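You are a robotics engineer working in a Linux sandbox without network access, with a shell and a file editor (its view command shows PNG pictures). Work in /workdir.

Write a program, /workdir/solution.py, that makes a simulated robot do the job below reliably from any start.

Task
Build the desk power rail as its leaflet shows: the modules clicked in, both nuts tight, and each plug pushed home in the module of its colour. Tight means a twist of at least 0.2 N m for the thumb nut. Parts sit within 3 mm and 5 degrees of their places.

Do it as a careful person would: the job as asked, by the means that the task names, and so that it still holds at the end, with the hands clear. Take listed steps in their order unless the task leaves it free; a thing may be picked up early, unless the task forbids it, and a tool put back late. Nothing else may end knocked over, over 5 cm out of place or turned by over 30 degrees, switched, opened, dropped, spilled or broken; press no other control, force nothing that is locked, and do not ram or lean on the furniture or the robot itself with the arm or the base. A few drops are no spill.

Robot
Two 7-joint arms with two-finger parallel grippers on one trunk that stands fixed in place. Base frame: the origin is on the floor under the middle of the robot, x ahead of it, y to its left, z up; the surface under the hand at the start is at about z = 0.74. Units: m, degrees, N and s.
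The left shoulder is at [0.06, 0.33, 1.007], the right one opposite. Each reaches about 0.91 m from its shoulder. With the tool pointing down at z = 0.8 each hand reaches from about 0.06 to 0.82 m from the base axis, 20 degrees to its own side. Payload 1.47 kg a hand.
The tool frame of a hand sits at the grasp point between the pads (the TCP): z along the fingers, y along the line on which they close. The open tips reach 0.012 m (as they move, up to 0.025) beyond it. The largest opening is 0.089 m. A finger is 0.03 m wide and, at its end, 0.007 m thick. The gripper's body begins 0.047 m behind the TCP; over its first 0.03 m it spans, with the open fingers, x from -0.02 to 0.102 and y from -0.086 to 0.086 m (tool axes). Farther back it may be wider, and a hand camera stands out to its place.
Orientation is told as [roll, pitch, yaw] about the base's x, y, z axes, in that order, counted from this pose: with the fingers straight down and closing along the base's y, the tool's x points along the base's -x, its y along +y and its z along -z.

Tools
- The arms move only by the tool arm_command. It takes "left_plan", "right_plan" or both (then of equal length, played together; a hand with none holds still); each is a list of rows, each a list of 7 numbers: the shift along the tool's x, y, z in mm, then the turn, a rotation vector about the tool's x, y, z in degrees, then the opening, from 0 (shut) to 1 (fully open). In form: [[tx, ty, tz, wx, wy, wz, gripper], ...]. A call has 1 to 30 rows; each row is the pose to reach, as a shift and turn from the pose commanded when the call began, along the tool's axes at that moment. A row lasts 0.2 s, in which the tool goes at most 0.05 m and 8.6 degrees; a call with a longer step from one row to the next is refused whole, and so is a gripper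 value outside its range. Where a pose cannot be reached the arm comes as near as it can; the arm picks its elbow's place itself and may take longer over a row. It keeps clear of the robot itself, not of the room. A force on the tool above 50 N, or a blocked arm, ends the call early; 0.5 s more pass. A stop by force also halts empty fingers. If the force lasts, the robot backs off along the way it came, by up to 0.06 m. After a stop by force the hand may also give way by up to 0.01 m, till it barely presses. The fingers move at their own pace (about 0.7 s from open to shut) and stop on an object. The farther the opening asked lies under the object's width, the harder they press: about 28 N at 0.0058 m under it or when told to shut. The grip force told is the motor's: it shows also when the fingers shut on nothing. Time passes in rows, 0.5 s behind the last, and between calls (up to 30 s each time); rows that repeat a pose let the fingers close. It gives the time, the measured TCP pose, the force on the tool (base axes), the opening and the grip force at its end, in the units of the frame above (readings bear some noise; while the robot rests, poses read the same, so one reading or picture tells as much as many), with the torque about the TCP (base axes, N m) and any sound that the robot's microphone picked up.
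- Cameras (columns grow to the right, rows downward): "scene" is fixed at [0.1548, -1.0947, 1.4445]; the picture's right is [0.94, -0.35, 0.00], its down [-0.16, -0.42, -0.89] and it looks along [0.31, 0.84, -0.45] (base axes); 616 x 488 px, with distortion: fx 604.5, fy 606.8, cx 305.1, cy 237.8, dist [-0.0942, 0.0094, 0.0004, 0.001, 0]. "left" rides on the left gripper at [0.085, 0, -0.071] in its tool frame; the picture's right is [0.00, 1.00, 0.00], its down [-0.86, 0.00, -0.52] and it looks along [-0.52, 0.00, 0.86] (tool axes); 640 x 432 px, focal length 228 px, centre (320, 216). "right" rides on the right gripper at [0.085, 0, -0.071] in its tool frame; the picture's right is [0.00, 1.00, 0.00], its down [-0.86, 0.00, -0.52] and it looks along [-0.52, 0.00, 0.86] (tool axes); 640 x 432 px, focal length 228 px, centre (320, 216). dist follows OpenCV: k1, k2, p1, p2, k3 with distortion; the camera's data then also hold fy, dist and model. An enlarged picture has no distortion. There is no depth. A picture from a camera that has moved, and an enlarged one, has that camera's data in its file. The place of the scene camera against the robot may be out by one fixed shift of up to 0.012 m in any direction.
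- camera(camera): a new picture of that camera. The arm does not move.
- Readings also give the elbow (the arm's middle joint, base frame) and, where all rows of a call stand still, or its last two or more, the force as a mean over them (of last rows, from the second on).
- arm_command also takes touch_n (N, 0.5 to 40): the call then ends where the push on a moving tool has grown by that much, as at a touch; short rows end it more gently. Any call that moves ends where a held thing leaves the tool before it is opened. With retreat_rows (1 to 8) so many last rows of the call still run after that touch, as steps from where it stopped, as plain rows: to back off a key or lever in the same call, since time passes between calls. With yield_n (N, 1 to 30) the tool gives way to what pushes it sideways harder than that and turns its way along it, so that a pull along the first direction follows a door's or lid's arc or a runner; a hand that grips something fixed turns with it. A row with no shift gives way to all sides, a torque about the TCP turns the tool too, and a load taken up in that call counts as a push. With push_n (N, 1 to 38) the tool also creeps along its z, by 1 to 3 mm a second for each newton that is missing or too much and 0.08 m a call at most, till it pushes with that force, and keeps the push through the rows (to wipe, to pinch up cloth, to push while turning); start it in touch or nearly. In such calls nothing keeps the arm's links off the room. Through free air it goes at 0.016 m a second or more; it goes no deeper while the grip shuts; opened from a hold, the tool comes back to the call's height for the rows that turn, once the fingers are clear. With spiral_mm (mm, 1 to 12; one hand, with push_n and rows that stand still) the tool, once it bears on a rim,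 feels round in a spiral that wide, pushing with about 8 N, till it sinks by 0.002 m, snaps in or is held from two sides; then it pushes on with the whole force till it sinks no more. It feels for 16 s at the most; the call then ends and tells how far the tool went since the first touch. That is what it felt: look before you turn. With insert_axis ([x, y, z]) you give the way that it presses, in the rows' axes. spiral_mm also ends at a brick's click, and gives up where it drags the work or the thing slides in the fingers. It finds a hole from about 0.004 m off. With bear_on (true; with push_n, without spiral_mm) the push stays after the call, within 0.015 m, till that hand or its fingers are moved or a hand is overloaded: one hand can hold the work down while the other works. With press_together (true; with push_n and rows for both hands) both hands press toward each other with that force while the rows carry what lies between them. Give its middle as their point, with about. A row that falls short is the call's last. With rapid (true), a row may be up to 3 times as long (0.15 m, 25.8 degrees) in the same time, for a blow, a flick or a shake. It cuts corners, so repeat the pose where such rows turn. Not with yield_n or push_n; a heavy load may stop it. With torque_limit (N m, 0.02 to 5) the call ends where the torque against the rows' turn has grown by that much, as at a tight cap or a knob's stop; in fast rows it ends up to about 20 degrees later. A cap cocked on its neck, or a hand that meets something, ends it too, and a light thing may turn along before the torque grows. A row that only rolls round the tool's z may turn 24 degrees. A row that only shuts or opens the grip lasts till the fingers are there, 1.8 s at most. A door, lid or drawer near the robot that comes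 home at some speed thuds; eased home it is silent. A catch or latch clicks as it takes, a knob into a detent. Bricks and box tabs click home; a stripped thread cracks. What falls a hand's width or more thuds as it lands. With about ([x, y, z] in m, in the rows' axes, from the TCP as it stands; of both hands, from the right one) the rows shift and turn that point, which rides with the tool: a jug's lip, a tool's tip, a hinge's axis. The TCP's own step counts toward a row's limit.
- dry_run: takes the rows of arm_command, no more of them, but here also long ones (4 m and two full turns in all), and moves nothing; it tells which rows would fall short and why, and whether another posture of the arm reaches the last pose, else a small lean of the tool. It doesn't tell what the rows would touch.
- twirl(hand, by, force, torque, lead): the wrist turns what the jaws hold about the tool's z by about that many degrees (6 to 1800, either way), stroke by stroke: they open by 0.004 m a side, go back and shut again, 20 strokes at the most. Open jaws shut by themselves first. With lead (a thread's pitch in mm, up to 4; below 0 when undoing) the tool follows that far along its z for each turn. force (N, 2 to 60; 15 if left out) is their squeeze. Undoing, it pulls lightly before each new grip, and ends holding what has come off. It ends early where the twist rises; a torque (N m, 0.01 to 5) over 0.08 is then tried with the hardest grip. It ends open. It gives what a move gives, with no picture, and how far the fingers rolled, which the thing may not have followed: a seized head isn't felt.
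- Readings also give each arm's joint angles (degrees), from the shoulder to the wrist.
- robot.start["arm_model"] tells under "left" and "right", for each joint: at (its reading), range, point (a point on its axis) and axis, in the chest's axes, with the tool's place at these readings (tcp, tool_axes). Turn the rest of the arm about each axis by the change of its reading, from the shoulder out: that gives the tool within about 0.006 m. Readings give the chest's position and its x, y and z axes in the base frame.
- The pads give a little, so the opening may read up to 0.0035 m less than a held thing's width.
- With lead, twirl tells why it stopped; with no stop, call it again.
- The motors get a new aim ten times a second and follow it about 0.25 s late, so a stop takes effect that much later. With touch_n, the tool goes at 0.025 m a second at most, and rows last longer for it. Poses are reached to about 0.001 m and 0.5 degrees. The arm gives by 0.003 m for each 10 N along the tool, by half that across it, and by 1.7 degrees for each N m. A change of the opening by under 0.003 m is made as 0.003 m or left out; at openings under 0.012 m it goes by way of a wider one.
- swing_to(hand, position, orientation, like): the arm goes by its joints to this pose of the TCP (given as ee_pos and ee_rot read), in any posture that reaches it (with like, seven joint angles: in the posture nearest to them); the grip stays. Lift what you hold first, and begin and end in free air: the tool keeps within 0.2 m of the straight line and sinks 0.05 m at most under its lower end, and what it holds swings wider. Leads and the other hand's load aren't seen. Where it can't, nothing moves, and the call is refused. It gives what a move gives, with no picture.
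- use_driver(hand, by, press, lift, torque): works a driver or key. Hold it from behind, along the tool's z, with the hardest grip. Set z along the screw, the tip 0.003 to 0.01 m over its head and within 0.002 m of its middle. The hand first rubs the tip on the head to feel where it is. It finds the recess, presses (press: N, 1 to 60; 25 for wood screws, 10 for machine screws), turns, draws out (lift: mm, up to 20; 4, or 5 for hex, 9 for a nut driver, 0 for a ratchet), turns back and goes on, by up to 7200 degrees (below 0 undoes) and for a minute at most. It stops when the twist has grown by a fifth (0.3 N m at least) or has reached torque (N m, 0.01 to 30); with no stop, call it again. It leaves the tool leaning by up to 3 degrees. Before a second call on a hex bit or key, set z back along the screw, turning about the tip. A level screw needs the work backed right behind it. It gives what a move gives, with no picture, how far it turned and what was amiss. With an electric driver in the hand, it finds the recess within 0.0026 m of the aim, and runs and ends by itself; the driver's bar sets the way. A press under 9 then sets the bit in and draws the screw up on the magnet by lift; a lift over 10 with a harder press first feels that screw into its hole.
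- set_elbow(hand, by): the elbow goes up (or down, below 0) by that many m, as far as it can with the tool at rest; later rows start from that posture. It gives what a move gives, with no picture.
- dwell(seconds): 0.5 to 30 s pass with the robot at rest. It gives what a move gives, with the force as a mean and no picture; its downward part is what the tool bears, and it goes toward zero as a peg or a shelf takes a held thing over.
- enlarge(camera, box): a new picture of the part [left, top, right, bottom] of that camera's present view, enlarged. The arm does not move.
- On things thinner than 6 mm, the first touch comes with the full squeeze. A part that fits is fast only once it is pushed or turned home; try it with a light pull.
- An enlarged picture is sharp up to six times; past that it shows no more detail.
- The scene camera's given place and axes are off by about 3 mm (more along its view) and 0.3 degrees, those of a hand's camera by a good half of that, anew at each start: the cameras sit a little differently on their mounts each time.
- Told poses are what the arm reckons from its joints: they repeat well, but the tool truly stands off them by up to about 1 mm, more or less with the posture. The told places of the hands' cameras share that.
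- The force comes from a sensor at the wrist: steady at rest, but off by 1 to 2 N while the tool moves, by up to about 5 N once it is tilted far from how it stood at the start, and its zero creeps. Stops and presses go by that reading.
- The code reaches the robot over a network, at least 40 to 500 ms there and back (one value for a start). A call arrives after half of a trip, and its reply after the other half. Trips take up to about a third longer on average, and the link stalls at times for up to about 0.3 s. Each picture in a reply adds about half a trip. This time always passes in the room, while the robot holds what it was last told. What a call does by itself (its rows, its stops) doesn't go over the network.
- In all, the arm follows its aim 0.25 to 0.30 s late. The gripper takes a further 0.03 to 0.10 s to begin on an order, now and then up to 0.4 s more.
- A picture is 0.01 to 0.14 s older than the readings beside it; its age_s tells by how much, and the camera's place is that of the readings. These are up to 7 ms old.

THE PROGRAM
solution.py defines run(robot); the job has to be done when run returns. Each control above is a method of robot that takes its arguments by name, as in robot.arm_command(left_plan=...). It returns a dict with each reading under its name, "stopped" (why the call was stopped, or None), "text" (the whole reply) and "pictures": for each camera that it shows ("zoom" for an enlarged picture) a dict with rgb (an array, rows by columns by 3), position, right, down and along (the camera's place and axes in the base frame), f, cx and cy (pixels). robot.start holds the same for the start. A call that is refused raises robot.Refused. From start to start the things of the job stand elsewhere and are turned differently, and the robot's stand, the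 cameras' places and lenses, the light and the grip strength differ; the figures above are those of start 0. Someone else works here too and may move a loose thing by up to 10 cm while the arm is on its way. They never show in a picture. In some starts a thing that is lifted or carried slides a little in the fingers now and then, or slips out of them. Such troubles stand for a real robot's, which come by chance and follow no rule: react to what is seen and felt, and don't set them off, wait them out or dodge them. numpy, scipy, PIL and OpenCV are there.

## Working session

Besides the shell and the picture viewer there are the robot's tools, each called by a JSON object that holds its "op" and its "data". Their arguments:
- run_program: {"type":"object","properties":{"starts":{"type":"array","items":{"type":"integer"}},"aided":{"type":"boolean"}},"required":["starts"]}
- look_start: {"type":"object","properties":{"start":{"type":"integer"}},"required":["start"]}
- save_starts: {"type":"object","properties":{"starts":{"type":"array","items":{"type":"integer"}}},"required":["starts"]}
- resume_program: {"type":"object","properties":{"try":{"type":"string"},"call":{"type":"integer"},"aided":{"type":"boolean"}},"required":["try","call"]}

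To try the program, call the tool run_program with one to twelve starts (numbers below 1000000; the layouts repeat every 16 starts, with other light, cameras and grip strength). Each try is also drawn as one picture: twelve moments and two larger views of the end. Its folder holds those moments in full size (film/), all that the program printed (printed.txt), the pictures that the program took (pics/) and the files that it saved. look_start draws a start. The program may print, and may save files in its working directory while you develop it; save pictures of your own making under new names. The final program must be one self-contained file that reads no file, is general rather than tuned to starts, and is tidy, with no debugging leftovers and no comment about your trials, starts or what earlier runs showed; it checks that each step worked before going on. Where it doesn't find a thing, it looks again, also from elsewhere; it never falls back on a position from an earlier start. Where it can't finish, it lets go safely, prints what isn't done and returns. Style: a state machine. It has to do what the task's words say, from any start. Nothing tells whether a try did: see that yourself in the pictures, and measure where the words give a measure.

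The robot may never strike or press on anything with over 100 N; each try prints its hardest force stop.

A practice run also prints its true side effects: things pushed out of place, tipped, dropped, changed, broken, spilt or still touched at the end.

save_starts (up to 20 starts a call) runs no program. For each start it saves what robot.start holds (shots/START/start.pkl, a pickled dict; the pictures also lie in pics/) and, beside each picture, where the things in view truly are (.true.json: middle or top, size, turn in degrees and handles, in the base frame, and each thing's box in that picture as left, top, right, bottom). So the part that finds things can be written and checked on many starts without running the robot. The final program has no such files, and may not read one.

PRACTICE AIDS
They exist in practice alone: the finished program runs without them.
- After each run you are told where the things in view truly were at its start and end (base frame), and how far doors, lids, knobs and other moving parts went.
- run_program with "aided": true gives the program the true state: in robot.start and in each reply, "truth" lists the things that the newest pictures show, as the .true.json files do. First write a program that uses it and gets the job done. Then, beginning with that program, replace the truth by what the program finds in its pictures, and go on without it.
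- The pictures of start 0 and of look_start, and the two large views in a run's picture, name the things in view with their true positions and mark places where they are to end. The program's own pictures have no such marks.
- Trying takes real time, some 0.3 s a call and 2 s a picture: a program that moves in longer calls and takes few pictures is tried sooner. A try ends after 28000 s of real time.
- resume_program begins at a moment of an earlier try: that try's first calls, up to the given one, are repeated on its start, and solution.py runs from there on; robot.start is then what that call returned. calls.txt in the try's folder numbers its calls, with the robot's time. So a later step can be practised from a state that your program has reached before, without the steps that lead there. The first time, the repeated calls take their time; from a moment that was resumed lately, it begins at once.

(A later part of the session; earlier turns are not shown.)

```bash
cd /workdir && cat src/g_sight.py
```

```text
# ------------------------------------------------------------ finding things

BOARD_TINT, GLARE, CLIPPED = np.array([0.21, 0.29]), np.log(200), 246
WAYS, FASCIA_SEEN = 8, 0.38
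FACES_UP = [np.eye(3), turn(X, 180), turn(Y, 90), turn(X, 90)]
LYING, STANDING = (20, 20, 0.7, 0.5, 0.5, 40), (2, 2, 0.5, 0.7, 0.7, 2)


def ramp(value, low, high):
    return np.clip((value - low) / (high - low), 0, 1)


def tones(rgb, balance):
    """Log brightness and the two log channel ratios."""
    log = np.log(np.asarray(rgb, np.float32) + 2)
    return log.mean(axis=-1), log[..., :2] - log[..., 1:] - balance


def likeness(colour, rgb, balance):
    """How well pixels agree with a colour; white, grey and black are all neutral, and a clipped channel may be brighter."""
    if colour not in COLOURS:
        cast = np.exp([balance.sum(), balance[1], 0], dtype=np.float32)
        rgb = np.where(rgb > CLIPPED, (rgb / cast).max(axis=-1, keepdims=True) * cast, rgb)
        strength = np.linalg.norm(tones(rgb, balance)[1], axis=-1)
        return 1 - ramp(strength, *((0.07, 0.17) if colour == "white" else (0.12, 0.24)))
    tint = tones(rgb, balance)[1]
    strength = np.linalg.norm(tint, axis=-1)
    off, line = np.inf, np.array(COLOURS[colour], np.float32)
    for guess in (tint, np.where(rgb[..., :1] > CLIPPED, tint * [1.45, 1], tint)):
        for start, run in zip(line, np.diff(line, axis=0)):
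            along = np.clip((guess - start) @ run / (run @ run), 0, 1)
            off = np.minimum(off, np.linalg.norm(guess - start - along[..., None] * run, axis=-1))
    return 1 - ramp(off / (0.01 + 0.1 * strength), *((1, 2) if colour in WOOD_LIKE else (2.2, 4.4)))


def sample(picture, points):
    """The colours at those of the points that the picture shows."""
    pixels = np.round(picture.project(points)).astype(int)
    pixels = pixels[((pixels >= 0) & (pixels < picture.size)).all(axis=1)]
    return picture.field.level(0)[0][pixels[:, 1], pixels[:, 0]]


def covered(picture, things):
    """A mask of the pixels on these (shape, pose) pairs."""
    mask = np.zeros(picture.size[::-1], np.uint8)
    for shape, T in things:
        for solid in shape.solids:
            outline = np.clip(picture.project(apply(T, corners(solid))), -5000, 5000).astype(np.int32)
            cv2.fillConvexPoly(mask, cv2.convexHull(outline), 255)
    return mask


class Plan:
    """A picture redrawn on a level grid round a centre; rows run along the base's x."""

    def __init__(self, picture, centre, half, cell, hidden=()):
        self.picture, self.centre, self.cell = picture, np.asarray(centre), cell
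        self.half = np.round(np.broadcast_to(half, 2) / cell).astype(int)
        steps = np.meshgrid(*(np.arange(-n, n + 1) * cell for n in self.half), 0.0, indexing="ij")
        self.points = self.centre + np.stack(steps, axis=-1)[:, :, 0]
        self.pixels = picture.project(self.points).astype(np.float32)
        pixel = np.linalg.norm(picture.eye - self.centre) / picture.f
        smooth = cv2.GaussianBlur(picture.rgb.astype(np.float32), (0, 0), float(np.clip(0.45 * cell / pixel, 0.5, 4)))
        self.image = cv2.remap(smooth, self.pixels, None, cv2.INTER_LINEAR, borderMode=cv2.BORDER_REPLICATE)
        self.seen = self.clear_of([(picture.fingers, picture.tool), *hidden])

    def paint(self, colour):
        return likeness(colour, self.image, self.picture.balance)

    def contrast(self):
        """Log brightness against the wider surroundings."""
        shade = np.clip(tones(self.image, 0)[0] * 40, 0, 255).astype(np.uint8)
        return (shade - cv2.medianBlur(shade, 51).astype(np.float32)) / 40

    def clear_of(self, things):
        free = cv2.remap(255 - covered(self.picture, things), self.pixels, None, cv2.INTER_NEAREST)
        return cv2.erode(free, np.ones((3, 3), np.uint8)) > 0

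    def cells(self, points):
        eye = self.picture.eye
        flat = (points - eye)[:, :2] * ((self.centre[2] - eye[2]) / (points[:, 2:] - eye[2]))
        return (eye[:2] + flat - self.centre[:2]) / self.cell + self.half

    def edge_layers(self):
        """For each direction of an edge, how strongly one passes near each cell."""
        gx, gy = (cv2.Sobel(self.image, cv2.CV_32F, *order, scale=1 / 8) for order in ((0, 1), (1, 0)))
        xx, xy, yy = (gx * gx).sum(axis=2), (gx * gy).sum(axis=2), (gy * gy).sum(axis=2)
        slope, way = np.sqrt(np.hypot(xx - yy, 2 * xy)), np.arctan2(2 * xy, xx - yy)
        grain = np.median(slope[self.seen]) if self.seen.any() else 1.0
        clear = np.maximum(slope - 1.5 * grain, 0) * self.seen
        strength = clear / (clear + 2 + 2 * grain)
        layers = [strength * (0.5 - 0.5 * np.cos(way - 2 * np.pi * k / WAYS)) ** 5 for k in range(WAYS)]
        layers = np.array([cv2.GaussianBlur(layer.astype(np.float32), (0, 0), 1.0) for layer in layers])
        return layers - 0.7 * layers.mean(axis=0)


def outline(points, flat, count):
    """Points evenly spaced round the convex hull of points whose flat image is given."""
    loop = points[cv2.convexHull(flat.astype(np.float32), returnPoints=False)[:, 0]]
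    loop = np.vstack([loop, loop[:1]])
    way = np.append(0, np.cumsum(np.linalg.norm(np.diff(loop, axis=0), axis=1)))
    return np.column_stack([np.interp((np.arange(count) + 0.5) * way[-1] / count, way, values) for values in loop.T])


def match(shape, poses, plans, reach, colour=None):
    """Slide each pose level by up to `reach`; gives (score, pose) pairs, the best first."""
    cell = plans[0].cell
    n = np.round(np.broadcast_to(reach, 2) / cell).astype(int)
    windows = []
    for plan in plans:
        paint = plan.seen * (plan.paint(colour) if colour else 0)
        layers = np.concatenate([plan.edge_layers(), [cv2.blur(paint.astype(np.float32), (3, 3))]])
        windows.append(np.lib.stride_tricks.sliding_window_view(layers, 2 * n + 1, axis=(1, 2)))
    found, paints = [], np.repeat([0.4, -0.3], 16) / 16
    for T in poses:
        total, back = 0, inverse(T)
        for plan, window in zip(plans, windows):
            lines = shape.sketch(apply(back, plan.picture.eye))
            at, ahead, hull = (plan.cells(apply(T, p)) for p in (lines[:, :3], lines[:, :3] + lines[:, 3:] * cell, shape.hull))
            run, rim = ahead - at, outline(hull, hull, 16)
            outward = 2.5 * unit(rim - rim.mean(axis=0))
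            way = np.round(np.arctan2(run[:, 1], run[:, 0]) / np.pi * WAYS).astype(int) % WAYS
            weight = np.minimum(np.hypot(*run.T), 1)
            weight = np.concatenate([weight / weight.sum(), paints]).astype(np.float32)
            cells = np.round(np.vstack([at, rim - outward, rim + outward])).astype(int)
            i, j = np.clip(cells - n, 0, np.array(window.shape[1:3]) - 1).T
            total = total + np.tensordot(weight, window[np.append(way, [WAYS] * len(paints)), i, j], 1)
        best = np.unravel_index(np.argmax(total), total.shape)
        found.append((float(total[best]) / len(plans), shifted(T, [*((best - n) * cell), 0])))
    return sorted(found, key=first, reverse=True)


def spread(count):
    """Directions spread evenly over the sphere."""
    z, round_ = 1 - (2 * np.arange(count) + 1) / count, np.arange(count) * np.pi * (3 - 5 ** 0.5)
    return np.column_stack([np.sqrt(1 - z * z) * np.cos(round_), np.sqrt(1 - z * z) * np.sin(round_), z])


def attitudes(part, flat):
    """Rotations in which a part may lie: on a face, or in any way at all."""
    if part.kind == "nut":
        return FACES_UP[:2] + [turn(Z, yaw) @ FACES_UP[2] for yaw in range(0, 360, 15)] if flat else \
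            [align(Z, axis) for axis in spread(200)]
    if flat:
        return [turn(Z, yaw) @ R for k, R in enumerate(FACES_UP) for yaw in range(0, 180 if k < 2 else 360, 10)]
    return [align(Z, axis) @ turn(Z, spin) for axis in spread(220) if axis[2] > 0 for spin in range(0, 180, 14)]


def lookalikes(part, T):
    """The poses in which the part fills about the same space."""
    size = part.shape.bounds[1] - part.shape.bounds[0]
    turns = [np.eye(3), turn(X, 180)]
    if part.kind != "nut" and abs(size[0] - size[1]) < 3 * MM:
        turns += [R @ turn(Z, 90) for R in turns]
    pivot = part.shape.boxes[0].mean(axis=0) if part.kind == "plug" else part.shape.middle
    return [T @ pose(pivot - R @ pivot, R) for R in turns]


def distinct(found, part, count):
    """Of (score, pose) pairs, the best poses that differ from one another."""
    kept = []
    for _, T in sorted(found, key=first, reverse=True):
        axes = [2] if part.kind == "nut" else [0, 1, 2]
        if not any(np.abs((T[:3, axes] * K[:3, axes]).sum(axis=0)).min() > 0.96
                   and np.linalg.norm(apply(T, part.shape.middle) - apply(K, part.shape.middle)) < 7 * MM for K in kept):
            kept.append(T)
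            if len(kept) == count:
                break
    return kept


def painted(part, T, pictures, screens=no_screens):
    """How well the colour where the part should show agrees with its own (0 to 1)."""
    shape, shares, shades = part.shape, [], []
    core = max(shape.solids, key=lambda solid: np.prod(solid[1] - solid[0]))
    steps = np.vstack([scale * spread(40) for scale in (0.45, 0.8)])
    inner = apply(T, core.mean(axis=0) + steps * (core[1] - core[0]) / 2)
    around = apply(T, shape.middle) + np.vstack([ring(0, 0, 0, 2 * shape.radius / MM + d, 40)[:, :3] for d in (30, 50)])
    for picture in pictures:
        inside, outside = sample(picture, inner[unscreened(picture, inner, screens)]), sample(picture, around)
        if len(inside) > 20:
            shade, share = tones(inside, 0)[0], likeness(part.colour, inside, picture.balance)
            if part.shape is SWITCH:
                rocker = likeness("red", inside, picture.balance) * (share.mean() > 0.2)
                shade, share = np.percentile(shade, 30), np.maximum(share, rocker)
            elif part.shape is NUT:
                share = np.maximum(share, shade > GLARE)
            shares.append(share.mean())
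            if len(outside) > 8:
                shades.append(np.median(shade) - np.median(tones(outside, 0)[0]))
    shade = np.mean(shades) if shades else None
    bright = 1.0 if shade is None else {"white": ramp(shade, -0.15, 0.1), "black": 1 - ramp(shade, -0.35, -0.1),
                                        "grey": 1 - ramp(shade, 0.15, 0.35)}.get(part.colour, 1.0)
    return float(np.mean(shares) * bright) if shares else 0.0


def outlined(shape, T, pictures, screens):
    """The share of the shape's outline across which the colour changes."""
    changes = []
    for picture in pictures:
        points = apply(T, shape.hull)
        loop = outline(points, picture.project(points), 60)
        toward = unit(picture.eye - loop)
        across = unit(np.cross(np.roll(loop, 1, axis=0) - np.roll(loop, -1, axis=0), toward))
        sides = [loop + (side * 2.5 * across + 3 * toward) * MM for side in (-1, 1)]
        keep = unscreened(picture, sides[0], screens) & unscreened(picture, sides[1], screens)
        a, b = (np.log(sample(picture, side[keep]) + 4) for side in sides)
        changes += list(ramp(np.linalg.norm(a - b, axis=1), 0.07, 0.2))
    return sum(changes) / (len(changes) + 2)


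def lying_flat(shape, T, levels):
    """The nearest pose in which the shape lies on one of its faces on one of the levels."""
    R = T[:3, :3]
    ups = [R[:, 2], unit(Z - R[2, 2] * R[:, 2] + 1e-9)] if shape is NUT else R.T
    up = max(ups, key=lambda axis: abs(axis[2]))
    R, middle = align(up * np.sign(up[2]), Z) @ R, apply(T, shape.middle)
    return min((shape.resting(R, middle, level) for level in levels),
               key=lambda flat: abs(apply(flat, shape.middle)[2] - middle[2]))


def settle(part, T, pictures, levels, screens):
    """Fit a part freely and as lying flat, which wins unless it fits worse; gives (score, pose)."""
    shape = part.shape
    flat, flat_score = fit(shape, lying_flat(shape, T, levels), pictures, WIDE[2:] + FINE, LYING, screens)
    T, score = fit(shape, T, pictures, WIDE[2:] + FINE, screens=screens)
    score, T = max((flat_score, flat), (0.9 * score, T), key=first)
    score *= ramp(painted(part, T, pictures, screens), *((0.5, 0.92) if part.colour == "white" else (0.1, 0.7)))
    score *= 0.3 + 0.7 * ramp(outlined(shape, T, pictures, screens), 0.55, 0.88)
    buried = Room([thing[:2] for thing in screens(pictures[0])]).distances(apply(T, shape.middle)).min() < 1 * MM
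    return float(score * ramp(shape.lowest(T) - min(levels), -9 * MM, -4 * MM) * (not buried)), T


def recognise(part, pictures, place, levels, screens, reach=18 * MM, good=0.55):
    """Search round a place for the part, resting on one of the levels; gives (score, pose)."""
    shape = part.shape
    centre = [*place[:2], np.mean(levels) + 12 * MM]
    plans = [Plan(picture, centre, shape.radius + reach + 35 * MM, 1.3 * MM) for picture in pictures]

    def merit(pair):
        """A pose's score, with a bonus for explaining more edges, such as those of a plug's pin."""
        edges = sum(len(visible_edges(shape, pair[1], picture, screens)) for picture in pictures)
        return pair[0] * edges ** (0.5 if part.kind == "plug" else 0.25)

    def settled(T):
        return max((settle(part, V, pictures, levels, screens) for V in lookalikes(part, T)), key=merit)

    found = [] if part.pose is None else [settled(fit(shape, part.pose, pictures, WIDE, screens=screens)[0])]
    for flat in (True, False):
        poses = [shape.resting(R, place, level) for R in attitudes(part, flat) for level in levels]
        rough = [fit(shape, T, pictures, WIDE, screens=screens)[::-1]
                 for T in distinct(match(shape, poses, plans, reach, part.colour), part, 5 if flat else 14)]
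        found += map(settled, distinct(rough, part, 2 if flat else 3))
        if max(found, key=first)[0] > good:
            break
    return max(found, key=merit)


def ends_found(T, pictures, screens):
    """How well the fascia's ends show in this pose; its long edges alone are easily mistaken."""
    return fit(FASCIA_ENDS, T, pictures, FINE[1:3], (1, 0.1, 1, 0.5, 0.3, 0.1), screens, T[:3, :3])[1]


def settle_fascia(T, pictures, screens, slide=60):
    """Fit the fascia, sliding it lengthwise by up to this much (mm) till its ends show; gives (score, pose)."""
    found = []
    for along in sorted(range(-slide, slide + 1, 6), key=abs):
        fitted, score = fit(FASCIA, T @ pose(along * MM * X), pictures, WIDE + FINE, screens=screens)
        found.append((min(score, ends_found(fitted, pictures, screens)), fitted))
        if found[-1][0] > FASCIA_SEEN:
            break
    return max(found, key=first)


def tidy(part, T):
    """Of the poses that look alike, the one that is most nearly upright."""
    if part.kind == "block" and T[2, 2] < 0:
        return lookalikes(part, T)[1]
    if part.kind == "nut" and abs(T[2, 2]) < 0.999:
        level = unit(np.cross(Z, T[:3, 2]))
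        return pose(T[:3, 3], np.column_stack([level, np.cross(T[:3, 2], level), T[:3, 2]]))
    return T


def pose_under_hand(part, picture, screens):
    """Fit a part once more, in the view from which the fingers go down to it; gives (score, pose)."""
    long, steps = part.kind == "fascia", np.linspace(-3, 3, 5)
    axes, leeway = part.pose[:3, :3] if long else np.eye(3), (0.01 if long else 2, 2, 0.7, 0.7, 0.7, 2)
    found = []
    for x, y in itertools.product([0] if long else steps, steps):
        T, score = fit(part.shape, shifted(part.pose, axes @ [x, y, 0] * MM), [picture], NEAR[2:], leeway, screens, axes)
        found.append((score * (1 - 0.01 * np.hypot(x, y)), T))
    return max(found, key=first)


def held_pose(part, hold, picture):
    """Fit a part between the fingers, where it may have slid down or turned; gives (score, pose).

    A part with round edges shows little of how it is turned, so it is trusted more to have stayed as it was.
    """
    shape, closing, down = part.shape, picture.tool[:3, 1], -way_out(picture.tool)
    axes, trust = np.column_stack([np.cross(closing, down), closing, down]), 3.0 if shape.rounding else 1.0
    leeway = np.array([0.01 if part.kind == "fascia" else 1, 0.4, 1, 0.5, 1.5 / trust, 0.5])

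    def fingers(_):
        return [(picture.fingers, picture.tool, (1.0 if shape.rounding else -0.3) * MM)]

    T, score = fit(shape, picture.tool @ inverse(hold), [picture], NEAR, leeway, fingers, axes)
    found = [(score * (1.1 + 0.07 * trust), T)]
    for slide, spin in itertools.product((0, 4, 8), (0, -12, 12)):
        R = turn(closing, spin * min(1.0, 0.03 / shape.radius))
        start = pose(picture.tool[:3, 3] + slide * MM * down, R @ picture.tool[:3, :3]) @ inverse(hold)
        T, _ = fit(shape, start, [picture], WIDE, leeway * [4 / trust, 1, 6, 1, 6 / trust, 1], fingers, axes)
        T, score = fit(shape, T, [picture], FINE, leeway * [2 / trust, 0.5, 2, 0.6, 2, 0.6], fingers, axes)
        found.append((score / (1 + 0.005 * abs(spin) * trust), T))
    return max(found, key=first)


def top_face(part, T, picture, x, y):
    """The brightness over a patch (mm) of a module's top, scaled to the patch's median."""
    steps = np.meshgrid(np.arange(*x, 0.25), np.arange(*y, 0.25)[::-1], MODULE_HEIGHT)
    pixels = picture.project(apply(T, np.stack(steps, axis=-1)[:, :, 0] * MM)).astype(np.float32)
    patch = cv2.remap(picture.field.level(0)[0], pixels, None, cv2.INTER_LINEAR).mean(axis=2)
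    return patch / (np.median(patch) + 1) - 1


def label_evidence(part, T, picture):
    """How much the module's label looks as it should in this pose."""
    if part.label == "end":
        return float(np.abs(top_face(part, T, picture, (-7, 7), (-16.5, -11.5))).mean())
    word = np.zeros((60, 120), np.uint8)
    cv2.putText(word, "UPS", (5, 45), cv2.FONT_HERSHEY_SIMPLEX, 1.5, 255, 6)
    x, y, width, height = cv2.boundingRect(word)
    word = cv2.resize(word[y:y + height, x:x + width].astype(np.float32), (54, 22), interpolation=cv2.INTER_AREA)
    patch = top_face(part, T, picture, (-9, 9), (-4.5, 4.5))
    return float(cv2.matchTemplate(patch, cv2.GaussianBlur(word, (0, 0), 1.0), cv2.TM_CCOEFF_NORMED).max())


def right_way_round(part, T, pictures):
    """Of the two poses half a turn apart, the one that has the label right; None if it is not seen."""
    facing = [p for p in pictures if angle(T[:3, 2], p.eye - T[:3, 3]) < 55]
    if not facing:
        return None
    return max((T, T @ HALF_TURN), key=lambda way: sum(label_evidence(part, way, p) for p in facing))
```

```bash
cd /workdir && cat src/j_job.py
```

```text
# ------------------------------------------------------------ the state machine

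SETBACKS_PER_PART, MOVES_PER_PART, TRIES_PER_MOVE = 10, 14, 4
SQUEEZE, NUT_TORQUE, PUSHES = 8 * MM, 0.3, (15, 22, 28, 33, 38, 38)
SNAPPING = ("module", "plug")


class State(enum.Enum):
    PREPARE = "park the arms and calibrate the hand cameras"
    FIND_RAIL = "find the rail"
    SURVEY = "look over the bench for the loose parts"
    CHOOSE = "take up the leaflet's next step"
    LOCATE = "look closely at the part"
    PLAN = "choose a grasp and where the part goes"
    PICK = "take the part"
    SET_DOWN = "set the part on the table for a better grasp"
    ALIGN = "line the part up over its seat"
    INSERT = "put the part in"
    PRESS = "press the part home with the finger tips"
    TIGHTEN = "screw a nut tight"
    VERIFY = "see that the part sits in its place"
    RECOVER = "free the hand after a setback"
    FINISH = "clear the hands and report"
    DONE = "done"


class Job:
    """Builds the rail; each state is the method of its name and returns the next state."""

    def __init__(self, robot):
        self.link, self.bench = Link(robot), Bench()
        self.arms = [Arm(self.link, side) for side in HANDS]
        self.planner = Planner(self.bench, self.arms)
        self.arm, self.part, self.move = self.arms[0], None, None
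        self.bench_changed = False
        self.setbacks = self.moves = self.tries = self.presses = 0
        self.bias, self.seat, self.trouble = 0.0, None, None

    def run(self, state=State.PREPARE):
        while state is not State.DONE:
            try:
                state = getattr(self, state.name.lower())()
            except Setback as setback:
                self.trouble = f"could not {state.value}: {setback}"
                self.setbacks += 1
                self.planner.whim = min(0.3 * (self.setbacks - 1), 1.2)
                state = State.RECOVER if self.setbacks < SETBACKS_PER_PART + 4 else State.FINISH

    # Helpers of the states

    def travel(self, arm, goal, gap=None):
        """Bring an arm's tool to a pose, with the other arm parked, and there have this opening."""
        if arm is not self.arm:
            self.travel(self.arm, self.arm.home)
            self.arm = arm
        if gap is not None:
            arm.opening = min(arm.opening, gap)
        load = self.move if arm.holding else None
        rows = None if arm.awry and not load else self.planner.route(arm, goal, load)
        if rows is None:
            arm.withdraw(max(0.96 - arm.aim[2, 3], 0.01) * Z)
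            arm.withdraw(min(0.5 - arm.aim[0, 3], -0.01) * X)
            arm.swing(arm.home)
            rows = self.planner.route(arm, goal, load)
        if rows is None:
            raise Setback("there is no way to the pose")
        arm.arrive(rows)
        if gap is not None:
            arm.set_opening(gap)

    def jitter(self):
        """A level shift that makes a second look differ from the first."""
        return 0.06 * (self.planner.vary(3) - self.planner.whim / 2) * [1, 1, 0]

    def look_from(self, arm, eye, yaw):
        """Bring an arm's camera as near to a place as it reaches, with the hand turned about this way."""
        eye, tools, costs = eye + self.jitter(), [], []
        inward = unit((arm.chain.shoulder - eye) * [1, 1, 0])
        for extra, back in itertools.product((0, 15, -15, 30, -30), (0, 0.04, 0.08, 0.12)):
            R = hand_down(yaw + extra, 15)
            tools.append(pose(eye + back * inward - R @ arm.mount[:3, 3], R))
            costs.append(abs(extra) / 25 + 12 * back)
        self.travel(arm, tools[np.argmin(self.planner.strain(arm, np.array(tools), 0) + costs)], FULL_GAP)

    def look_at(self, places):
        """Two close pictures of each place."""
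        pictures = []
        for place in places:
            arm, tools = self.planner.viewpoints(place)
            for tool in tools:
                self.travel(arm, tool, FULL_GAP)
                pictures.append(arm.close_up(place, 0.16))
        return pictures

    def look_at_part(self, part, T):
        ends = (-0.16, 0.16) if part.kind == "fascia" else (0,)
        return self.look_at([apply(T, part.shape.middle + end * X) for end in ends])

    def lost(self, part, reason):
        """A setback after which the part is sought anew, with less trust in the place where it seemed to be."""
        self.bench.decoys.append((part.looks, part.middle))
        self.bench_changed, part.delivered, self.presses = True, False, 0
        part.forget()
        return Setback(reason)

    def gripping(self):
        return abs(self.arm.gap - self.move.width) < 4 * MM

    def see_load(self, also=None):
        """Measure anew how the part sits in the fingers, in a picture that may also show a place."""
        arm, part = self.arm, self.move.part
        middle = apply(arm.tool @ inverse(self.move.hold), part.shape.middle)
        if part.kind == "fascia":
            picture = arm.picture()
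        else:
            picture = arm.close_up(middle if also is None else 0.6 * middle + 0.4 * also, 0.06 + 1.6 * part.shape.radius)
        if not self.gripping():
            raise Dropped("the part slipped from the fingers")
        score, T = held_pose(part, self.move.hold, picture)
        if score > 0.2:
            self.move = self.move._replace(hold=inverse(T) @ picture.tool)
        return score > 0.2, picture

    def let_go(self):
        """Open the fingers a little and draw them off the part."""
        arm = self.arm
        arm.holding, self.move.part.delivered = False, self.move.final
        arm.set_opening(self.move.width + (8 if self.move.final else 12) * MM)
        arm.withdraw(HOVER * way_out(arm.aim))

    def height_over_seat(self):
        return ((self.arm.tool @ inverse(self.move.hold))[2, 3] - self.seat[2, 3]) / MM

    def inside(self, height):
        """Whether the part has found its way in, at this height (mm) over its seat."""
        return height + self.part.shape.bounds[0, 2] / MM < FITTINGS[self.part.kind].inside

    def snapped(self):
        """Whether the part has been heard to snap in since it was taken up."""
        self.part.fast |= self.link.snapped and self.part.kind in SNAPPING
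        return self.part.fast

    def sink(self):
        """Lower the part until it bears on something; tells whether it has found its way in."""
        for _ in range(3):
            self.arm.feel(-(self.height_over_seat() + 1.5) * MM * Z, 5)
            if self.inside(self.height_over_seat()):
                return True
            self.arm.push(8)
            if self.arm.force[2] > 6:
                break
        return self.inside(self.height_over_seat())

    def find_way_in(self):
        """Lower the part, feeling round if it bears on a rim; a plug's short pin is always felt in."""
        kind = self.part.kind
        found = self.sink() and kind != "plug"
        for radius, margin in () if kind == "module" else ((3, 0.9), (4.5, 0.4), (6, 0)):
            if not found:
                self.arm.push(8)
                self.arm.rub(radius)
                found = self.inside(self.height_over_seat() + margin) if kind == "plug" else self.sink()
        return found

    def push_home(self, aside=0.0, floor=0.0):
        """Nudge the part (mm) along the rail, then push ever harder till it snaps or the tool is under the floor."""
        self.arm.push(6, aside * MM * self.bench.rail[:3, 0])
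        for force in PUSHES:
            self.arm.push(force)
            if force > 20 and (self.snapped() or self.arm.tool[2, 3] < floor):
                break
        self.arm.unload()

    def back_out(self, bias):
        """Lift the part off its seat, to be lined up anew and this much (mm) farther along the rail."""
        self.arm.unload()
        self.tries, self.bias = self.tries + 1, self.bias + bias
        if self.tries >= TRIES_PER_MOVE:
            raise Setback(f"the {self.part.name} does not go in")
        if self.part.kind == "plug" and not self.part.sure_of_way:
            self.move = self.move._replace(hold=HALF_TURN @ self.move.hold)
        rise = FITTINGS[self.part.kind].entry + 16 - self.height_over_seat()
        self.arm.play(self.arm.path(shifted(self.arm.aim, rise * MM * Z), step=8 * MM))
        return State.ALIGN

    def screw_down(self, nut, degrees):
        """Turn a nut that sits on its stud until it is tight; tells whether it is."""
        tips = np.append(nut.pose[:2, 3], self.bench.seat(nut)[2, 3] + 9 * MM)
        arm, tool = self.planner.upright(tips, 37 * MM, range(0, 360, 45), self.arm)
        self.travel(arm, shifted(tool, 25 * MM * Z), 37 * MM)
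        if arm.feel(-25 * MM * Z, 6):
            raise Setback("the fingers met something beside the nut")
        for _ in range(6):
            tight = arm.twirl(degrees, lead=1.0, torque=NUT_TORQUE)
            level = pose(tool[:3, 3], align(arm.aim[:3, 2], -Z) @ arm.aim[:3, :3])
            arm.set_opening(37 * MM)
            arm.line(shifted(level, HOVER * Z if tight else 0))
            if tight:
                return True
        raise Setback("the nut does not come tight")

    # The states

    def prepare(self):
        for arm in self.arms:
            arm.swing(arm.home)
        for arm in self.arms:
            for x, y in ((0.32, 0.10), (0.30, 0.25), (0.34, 0.0)):
                self.travel(arm, pose([x, arm.sign * y, 0.86], hand_down(180, 10)), FULL_GAP)
                if arm.calibrate():
                    break
        return State.FIND_RAIL

    def find_rail(self):
        for x, y in ((0.55, 0), (0.55, -0.15), (0.55, 0.15), (0.48, 0)):
            self.look_from(self.arms[y <= 0], np.array([x, y, 1.15]), 180)
            score, rail = find_rail(self.arm.picture())
            if score > 0.25:
                self.bench.rail = rail
                pictures = self.look_at(apply(rail, [[0.13, 0, 0.01], [-0.13, 0, 0.01]]))
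                rail, score = fit(NESTED_RAIL, rail, pictures, WIDE + WIDE[2:] + FINE, (20, 20, 10, 0.05, 0.05, 5))
                self.bench.rail = rail if score > 0.3 else None
                if score > 0.3:
                    return State.SURVEY
        raise Setback("the rail is not to be seen")

    def survey(self):
        bench, pictures = self.bench, []
        for arm in sorted(self.arms, key=lambda arm: arm is not self.arm):
            views = []
            for out in (0.07, 0.21, 0.35, 0.48):
                eye = np.array([0.59, bench.rail[1, 3] + arm.sign * out, 1.1])
                self.look_from(arm, eye, -90 * arm.sign)
                views.append(arm.picture((320, 135), 1.6))
            if not arm.balance.any():
                arm.balance[:] = bench.white_balance(views)
            pictures += views
        for part in bench.parts:
            if part.delivered:
                continue
            if part.kind == "fascia":
                score, T = bench.find_fascia(part, pictures)
                part.pose = T if score > 0.2 else None
            elif part.pose is not None and not bench.still_there(part, pictures):
                part.forget()
            if part.kind == "plug" and part.pose is None:
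                part.pose = bench.in_holder(part, pictures)
        bench.find_missing(pictures)
        self.bench_changed = False
        return State.CHOOSE

    def choose(self):
        waiting = [part for part in self.bench.parts if not part.placed]
        if not waiting:
            return State.FINISH
        part = waiting[0]
        if part is not self.part:
            self.part, self.planner.whim, self.link.snapped = part, 0.0, False
            self.setbacks = self.moves = self.presses = 0
        if part.delivered:
            return State.VERIFY
        twins = [twin for twin in waiting if twin.looks == part.looks and twin.pose is not None]
        if not twins:
            self.bench_changed = True
            raise Setback(f"the {part.name} is not to be seen")
        if part.pose is None or not self.moves:
            twin = min(twins, key=lambda twin: (twin.middle - self.bench.rail[:3, 3]) @ self.bench.rail[:3, 0])
            part.pose, twin.pose, part.last_seen, twin.last_seen = twin.pose, part.pose, twin.last_seen, part.last_seen
        return State.LOCATE

    def locate(self):
        bench, part = self.bench, self.part
        pictures, place = self.look_at_part(part, part.pose), part.middle
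        if part.kind == "fascia":
            score, T = settle_fascia(part.pose, pictures, bench.screens(place, part, span=0.3))
            seen, rail = bench.sight_rail(bench.rail[:3, 3], pictures, [(FASCIA, T)], reach=0.25)
            T = bench.rail @ inverse(rail) @ T if seen > 0.25 else T
        elif part.kind == "plug":
            T = bench.in_holder(part, pictures)
            part.sure_of_way = T is not None
            score, T = (1.0, T) if T is not None else bench.examine(part, place, pictures, reach=32 * MM)
        else:
            score, T = bench.examine(part, place, pictures)
        if score < max(0.27 - 0.02 * self.setbacks, 0.19):
            raise self.lost(part, f"the {part.name} is not where it was seen")
        if part.label:
            labelled = right_way_round(part, T, pictures)
            part.sure_of_way, T = labelled is not None, T if labelled is None else labelled
        elif part.kind == "plug":
            T = min(T, T @ HALF_TURN, key=lambda way: apart(way, part.pose)[1])
        part.pose = tidy(part, T)
        for other in self.neighbours(part):
            if len(bench.showing(other.middle, pictures)) > 1:
                score, T = bench.examine(other, other.middle, pictures, reach=8 * MM, good=0.4)
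                other.pose = tidy(other, T) if score > 0.4 else other.pose
        return State.PLAN

    def neighbours(self, part):
        """The loose parts that lie close enough to get in the fingers' way, the nearest first."""
        loose = [other for other in self.bench.parts if other is not part and other.pose is not None
                 and not other.placed and other.kind not in ("plug", "fascia")]
        ranked = sorted(((np.linalg.norm(other.middle - part.middle), other) for other in loose), key=first)
        return [other for distance, other in ranked if distance < 75 * MM]

    def plan(self):
        self.moves += 1
        if self.moves > MOVES_PER_PART:
            self.trouble = f"the {self.part.name} could not be brought to its place"
            return State.FINISH
        self.planner.whim = max(self.planner.whim, min(0.2 * (self.moves - 3), 1.2))
        self.move = self.planner.next_move(self.part, self.part.sure_of_way or not self.part.label)
        for other in self.neighbours(self.part):
            self.move = self.move or self.planner.next_move(other, False)
        if self.move is None:
            raise Setback(f"there is no room to grasp the {self.part.name}")
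        return State.PICK

    def pick(self):
        part, arm, hold, width, opening = self.move[:5]
        grasp = part.pose @ hold
        self.travel(arm, shifted(grasp, HOVER * way_out(grasp)), opening)
        picture = arm.picture() if part.kind == "fascia" else arm.close_up(part.middle, 0.11)
        score, T = pose_under_hand(part, picture, self.bench.screens(part.middle, part, span=part.shape.radius + 0.06))
        if score < 0.2 or apart(T, part.pose)[0] > 5 * MM:
            raise Setback(f"the {part.name} has moved")
        part.pose, grasp = T, T @ hold
        arm.line(shifted(grasp, 25 * MM * way_out(grasp)))
        if arm.feel(grasp[:3, 3] - arm.aim[:3, 3], 5) and apart(arm.tool, grasp)[0] > 2.5 * MM:
            self.bench_changed = self.setbacks > 0
            raise Setback("the fingers met something")
        self.move = self.move._replace(hold=pose((inverse(T) @ arm.tool)[:3, 3], hold[:3, :3]))
        arm.set_opening(width - SQUEEZE)
        if not self.gripping():
            arm.set_opening(max(opening, arm.gap + 6 * MM))
            raise self.lost(part, f"the fingers missed the {part.name}")
        arm.holding, self.tries, self.bias = True, 0, 0.5 * (part.kind == "module")
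        self.move = self.move._replace(hold=centred(self.move.hold, hold))
        arm.play(arm.path(shifted(arm.aim, 22 * MM * Z), step=8 * MM))
        return State.ALIGN if self.move.final else State.SET_DOWN

    def set_down(self):
        arm, part = self.arm, self.move.part
        self.travel(arm, shifted(self.move.goal @ self.move.hold, 25 * MM * Z))
        self.see_load()
        drop = part.shape.lowest(arm.tool @ inverse(self.move.hold)) - part.shape.lowest(self.move.goal)
        arm.feel(-(drop + 6 * MM) * Z, 3)
        if not self.gripping():
            raise Dropped("the part slipped from the fingers")
        part.pose = lying_flat(part.shape, arm.tool @ inverse(self.move.hold), [part.shape.lowest(self.move.goal)])
        self.let_go()
        return State.SURVEY if self.bench_changed else State.CHOOSE

    def align(self):
        arm, part, bench = self.arm, self.part, self.bench
        fitting, goal = FITTINGS[part.kind], self.move.goal
        self.travel(arm, shifted(goal @ self.move.hold, (fitting.entry + 16) * MM * Z))
        for height in (fitting.entry + 4, fitting.entry):
            seen, picture = self.see_load(goal[:3, 3])
            load = picture.tool @ inverse(self.move.hold)
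            score, rail = bench.sight_rail(goal[:3, 3], [picture], [(part.shape, load)], 0.01 if part.kind == "fascia" else 2.0)
            if not seen or score < 0.15:
                raise Setback("the part or its seat is not to be made out")
            seat = rail @ inverse(bench.rail) @ goal
            if part.kind == "nut":
                seat = pose(seat[:3, 3], align(load[:3, 2], Z) @ load[:3, :3])
            tool = shifted(seat, self.bias * MM * rail[:3, 0]) @ self.move.hold
            if bench.room(part).clearance(hand_boxes(self.move.width), [bench.rail @ inverse(rail) @ tool])[0] < -0.5 * MM:
                raise Setback("the part has shifted too far in the fingers")
            arm.line(shifted(tool, height * MM * Z))
        self.seat = seat
        return State.INSERT

    def insert(self):
        arm, part, hold = self.arm, self.part, self.move.hold
        if not self.find_way_in():
            return self.back_out(1.0 * (part.kind == "module"))
        home = (self.seat @ hold)[2, 3]
        if part.kind == "module":
            self.push_home(-self.bias - 0.4, home + 2.5 * MM)
            if not self.snapped() and self.height_over_seat() < 2.5:
                self.push_home(-3.5, home + 2.5 * MM)
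            if not self.snapped() and self.height_over_seat() > 6:
                return self.back_out(0.0)
        elif part.kind == "plug":
            on_pin = self.height_over_seat() > 2.5
            self.push_home(floor=home - 2 * MM)
            if not on_pin and not self.snapped():
                raise Setback(f"the {part.name} is not held as it seemed to be")
        else:
            arm.unload()
        part.pose = arm.tool @ inverse(hold)
        self.let_go()
        return State.TIGHTEN if part.kind == "nut" else State.VERIFY

    def press(self):
        part = self.part
        self.presses += 1
        along, _, height = apply(inverse(self.bench.seat(part)), part.pose[:3, 3]) / MM
        on_ridge = part.kind == "module" and not part.fast and height < 3
        wide = part.kind == "module" and part.shape.bounds[1, 0] > 20 * MM
        top = apply(part.pose, [0, 0, part.shape.boxes[:2 if part.kind == "module" else 1, 1, 2].max()])
        arm, tool = self.planner.upright(top, 28 * MM * wide, (90, -90), self.arm)
        self.travel(arm, shifted(tool, 15 * MM * Z), 28 * MM * wide)
        if arm.feel(-19 * MM * Z):
            arm.push(6)
            self.push_home(on_ridge * (3.5 if along < -1 else -3.5))
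        elif not part.fast:
            raise self.lost(part, f"the {part.name} is not under the fingers")
        arm.withdraw(HOVER * Z)
        return State.VERIFY

    def tighten(self):
        self.presses += 1
        self.part.fast = self.screw_down(self.part, 1800)
        for nut in self.bench.parts:
            if nut.kind == "nut" and nut.placed:
                self.screw_down(nut, 180)
        return State.VERIFY

    def verify(self):
        bench, part = self.bench, self.part
        offset = bench.offset_from_seat(part, self.look_at_part(part, bench.seat(part)))
        seat, fast, pressed_twice = bench.seat(part), self.snapped(), self.presses > 1
        shift, tilt, height = (np.inf,) * 3 if offset is None else \
            (np.linalg.norm(offset[:2, 3]) / MM, angle(offset[:3, 2], Z), offset[2, 3] / MM)
        straight = shift < 2.8 and tilt < 4.5
        home = straight and height < FITTINGS[part.kind].home
        if fast:
            part.placed = home or offset is None or pressed_twice
        elif part.kind == "module":
            part.placed = pressed_twice and home and height < 0.8
        else:
            part.placed = home and part.kind in ("block", "fascia")
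        if part.placed:
            part.pose = pose([*part.pose[:2, 3], seat[2, 3]], seat[:3, :3]) if part.kind == "nut" else seat
            return State.SURVEY if self.bench_changed else State.CHOOSE
        part.pose = seat if offset is None else seat @ offset
        if part.kind == "nut" and (fast or straight and self.inside(height)):
            return State.TIGHTEN
        if part.kind in SNAPPING and (fast or shift < 4.5 and tilt < 9 and self.inside(height) and not pressed_twice):
            return State.PRESS
        if part.kind == "plug" and pressed_twice and not part.sure_of_way:
            part.pose = part.pose @ HALF_TURN
        part.delivered, self.presses = False, 0
        if offset is None and part.kind != "fascia":
            part.forget()
        return State.SURVEY if offset is None else State.LOCATE

    def recover(self):
        arm, move = self.arm, self.move
        arm.aim = pose(arm.tool[:3, 3], arm.aim[:3, :3]) if apart(arm.tool, arm.aim)[1] < 2 else arm.tool
        if arm.holding and not self.gripping():
            part = move.part
            part.pose, arm.holding, self.bench_changed = arm.tool @ inverse(move.hold), False, True
            part.delivered = move.final and np.linalg.norm((part.pose - move.goal)[:2, 3]) < 10 * MM
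            if not part.delivered and part.kind != "fascia":
                part.forget()
        elif arm.holding and move.final and self.snapped():
            self.let_go()
        elif arm.holding:
            arm.withdraw(30 * MM * Z)
            self.see_load()
            move = self.planner.put_away(self.move) if self.setbacks < SETBACKS_PER_PART + 2 else None
            if move is None:
                return State.FINISH
            self.move = move
            return State.SET_DOWN
        if arm.aim[2, 3] < 0.95:
            arm.withdraw(HOVER * way_out(arm.aim))
        if self.setbacks >= SETBACKS_PER_PART:
            return State.FINISH
        if self.bench.rail is None:
            return State.PREPARE
        return State.SURVEY if self.part is None or self.bench_changed and not self.part.delivered else State.CHOOSE

    def finish(self):
        try:
            if self.arm.holding:
                self.arm.feel(-0.2 * Z)
                self.let_go()
            self.travel(self.arm, self.arm.home)
        except Setback as setback:
            print(f"The hand could not be parked: {setback}")
        missing = [part.name for part in self.bench.parts if not part.placed]
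        print(f"Not done ({self.trouble}): {', '.join(missing)}." if missing else "The power rail is built.")
        return State.DONE


def centred(hold, planned):
    """A hold after the closing fingers have brought the part to their middle."""
    closing = planned[:3, 1]
    return shifted(hold, closing * (closing @ (planned - hold)[:3, 3]))


def run(robot):
    Job(robot).run()
```

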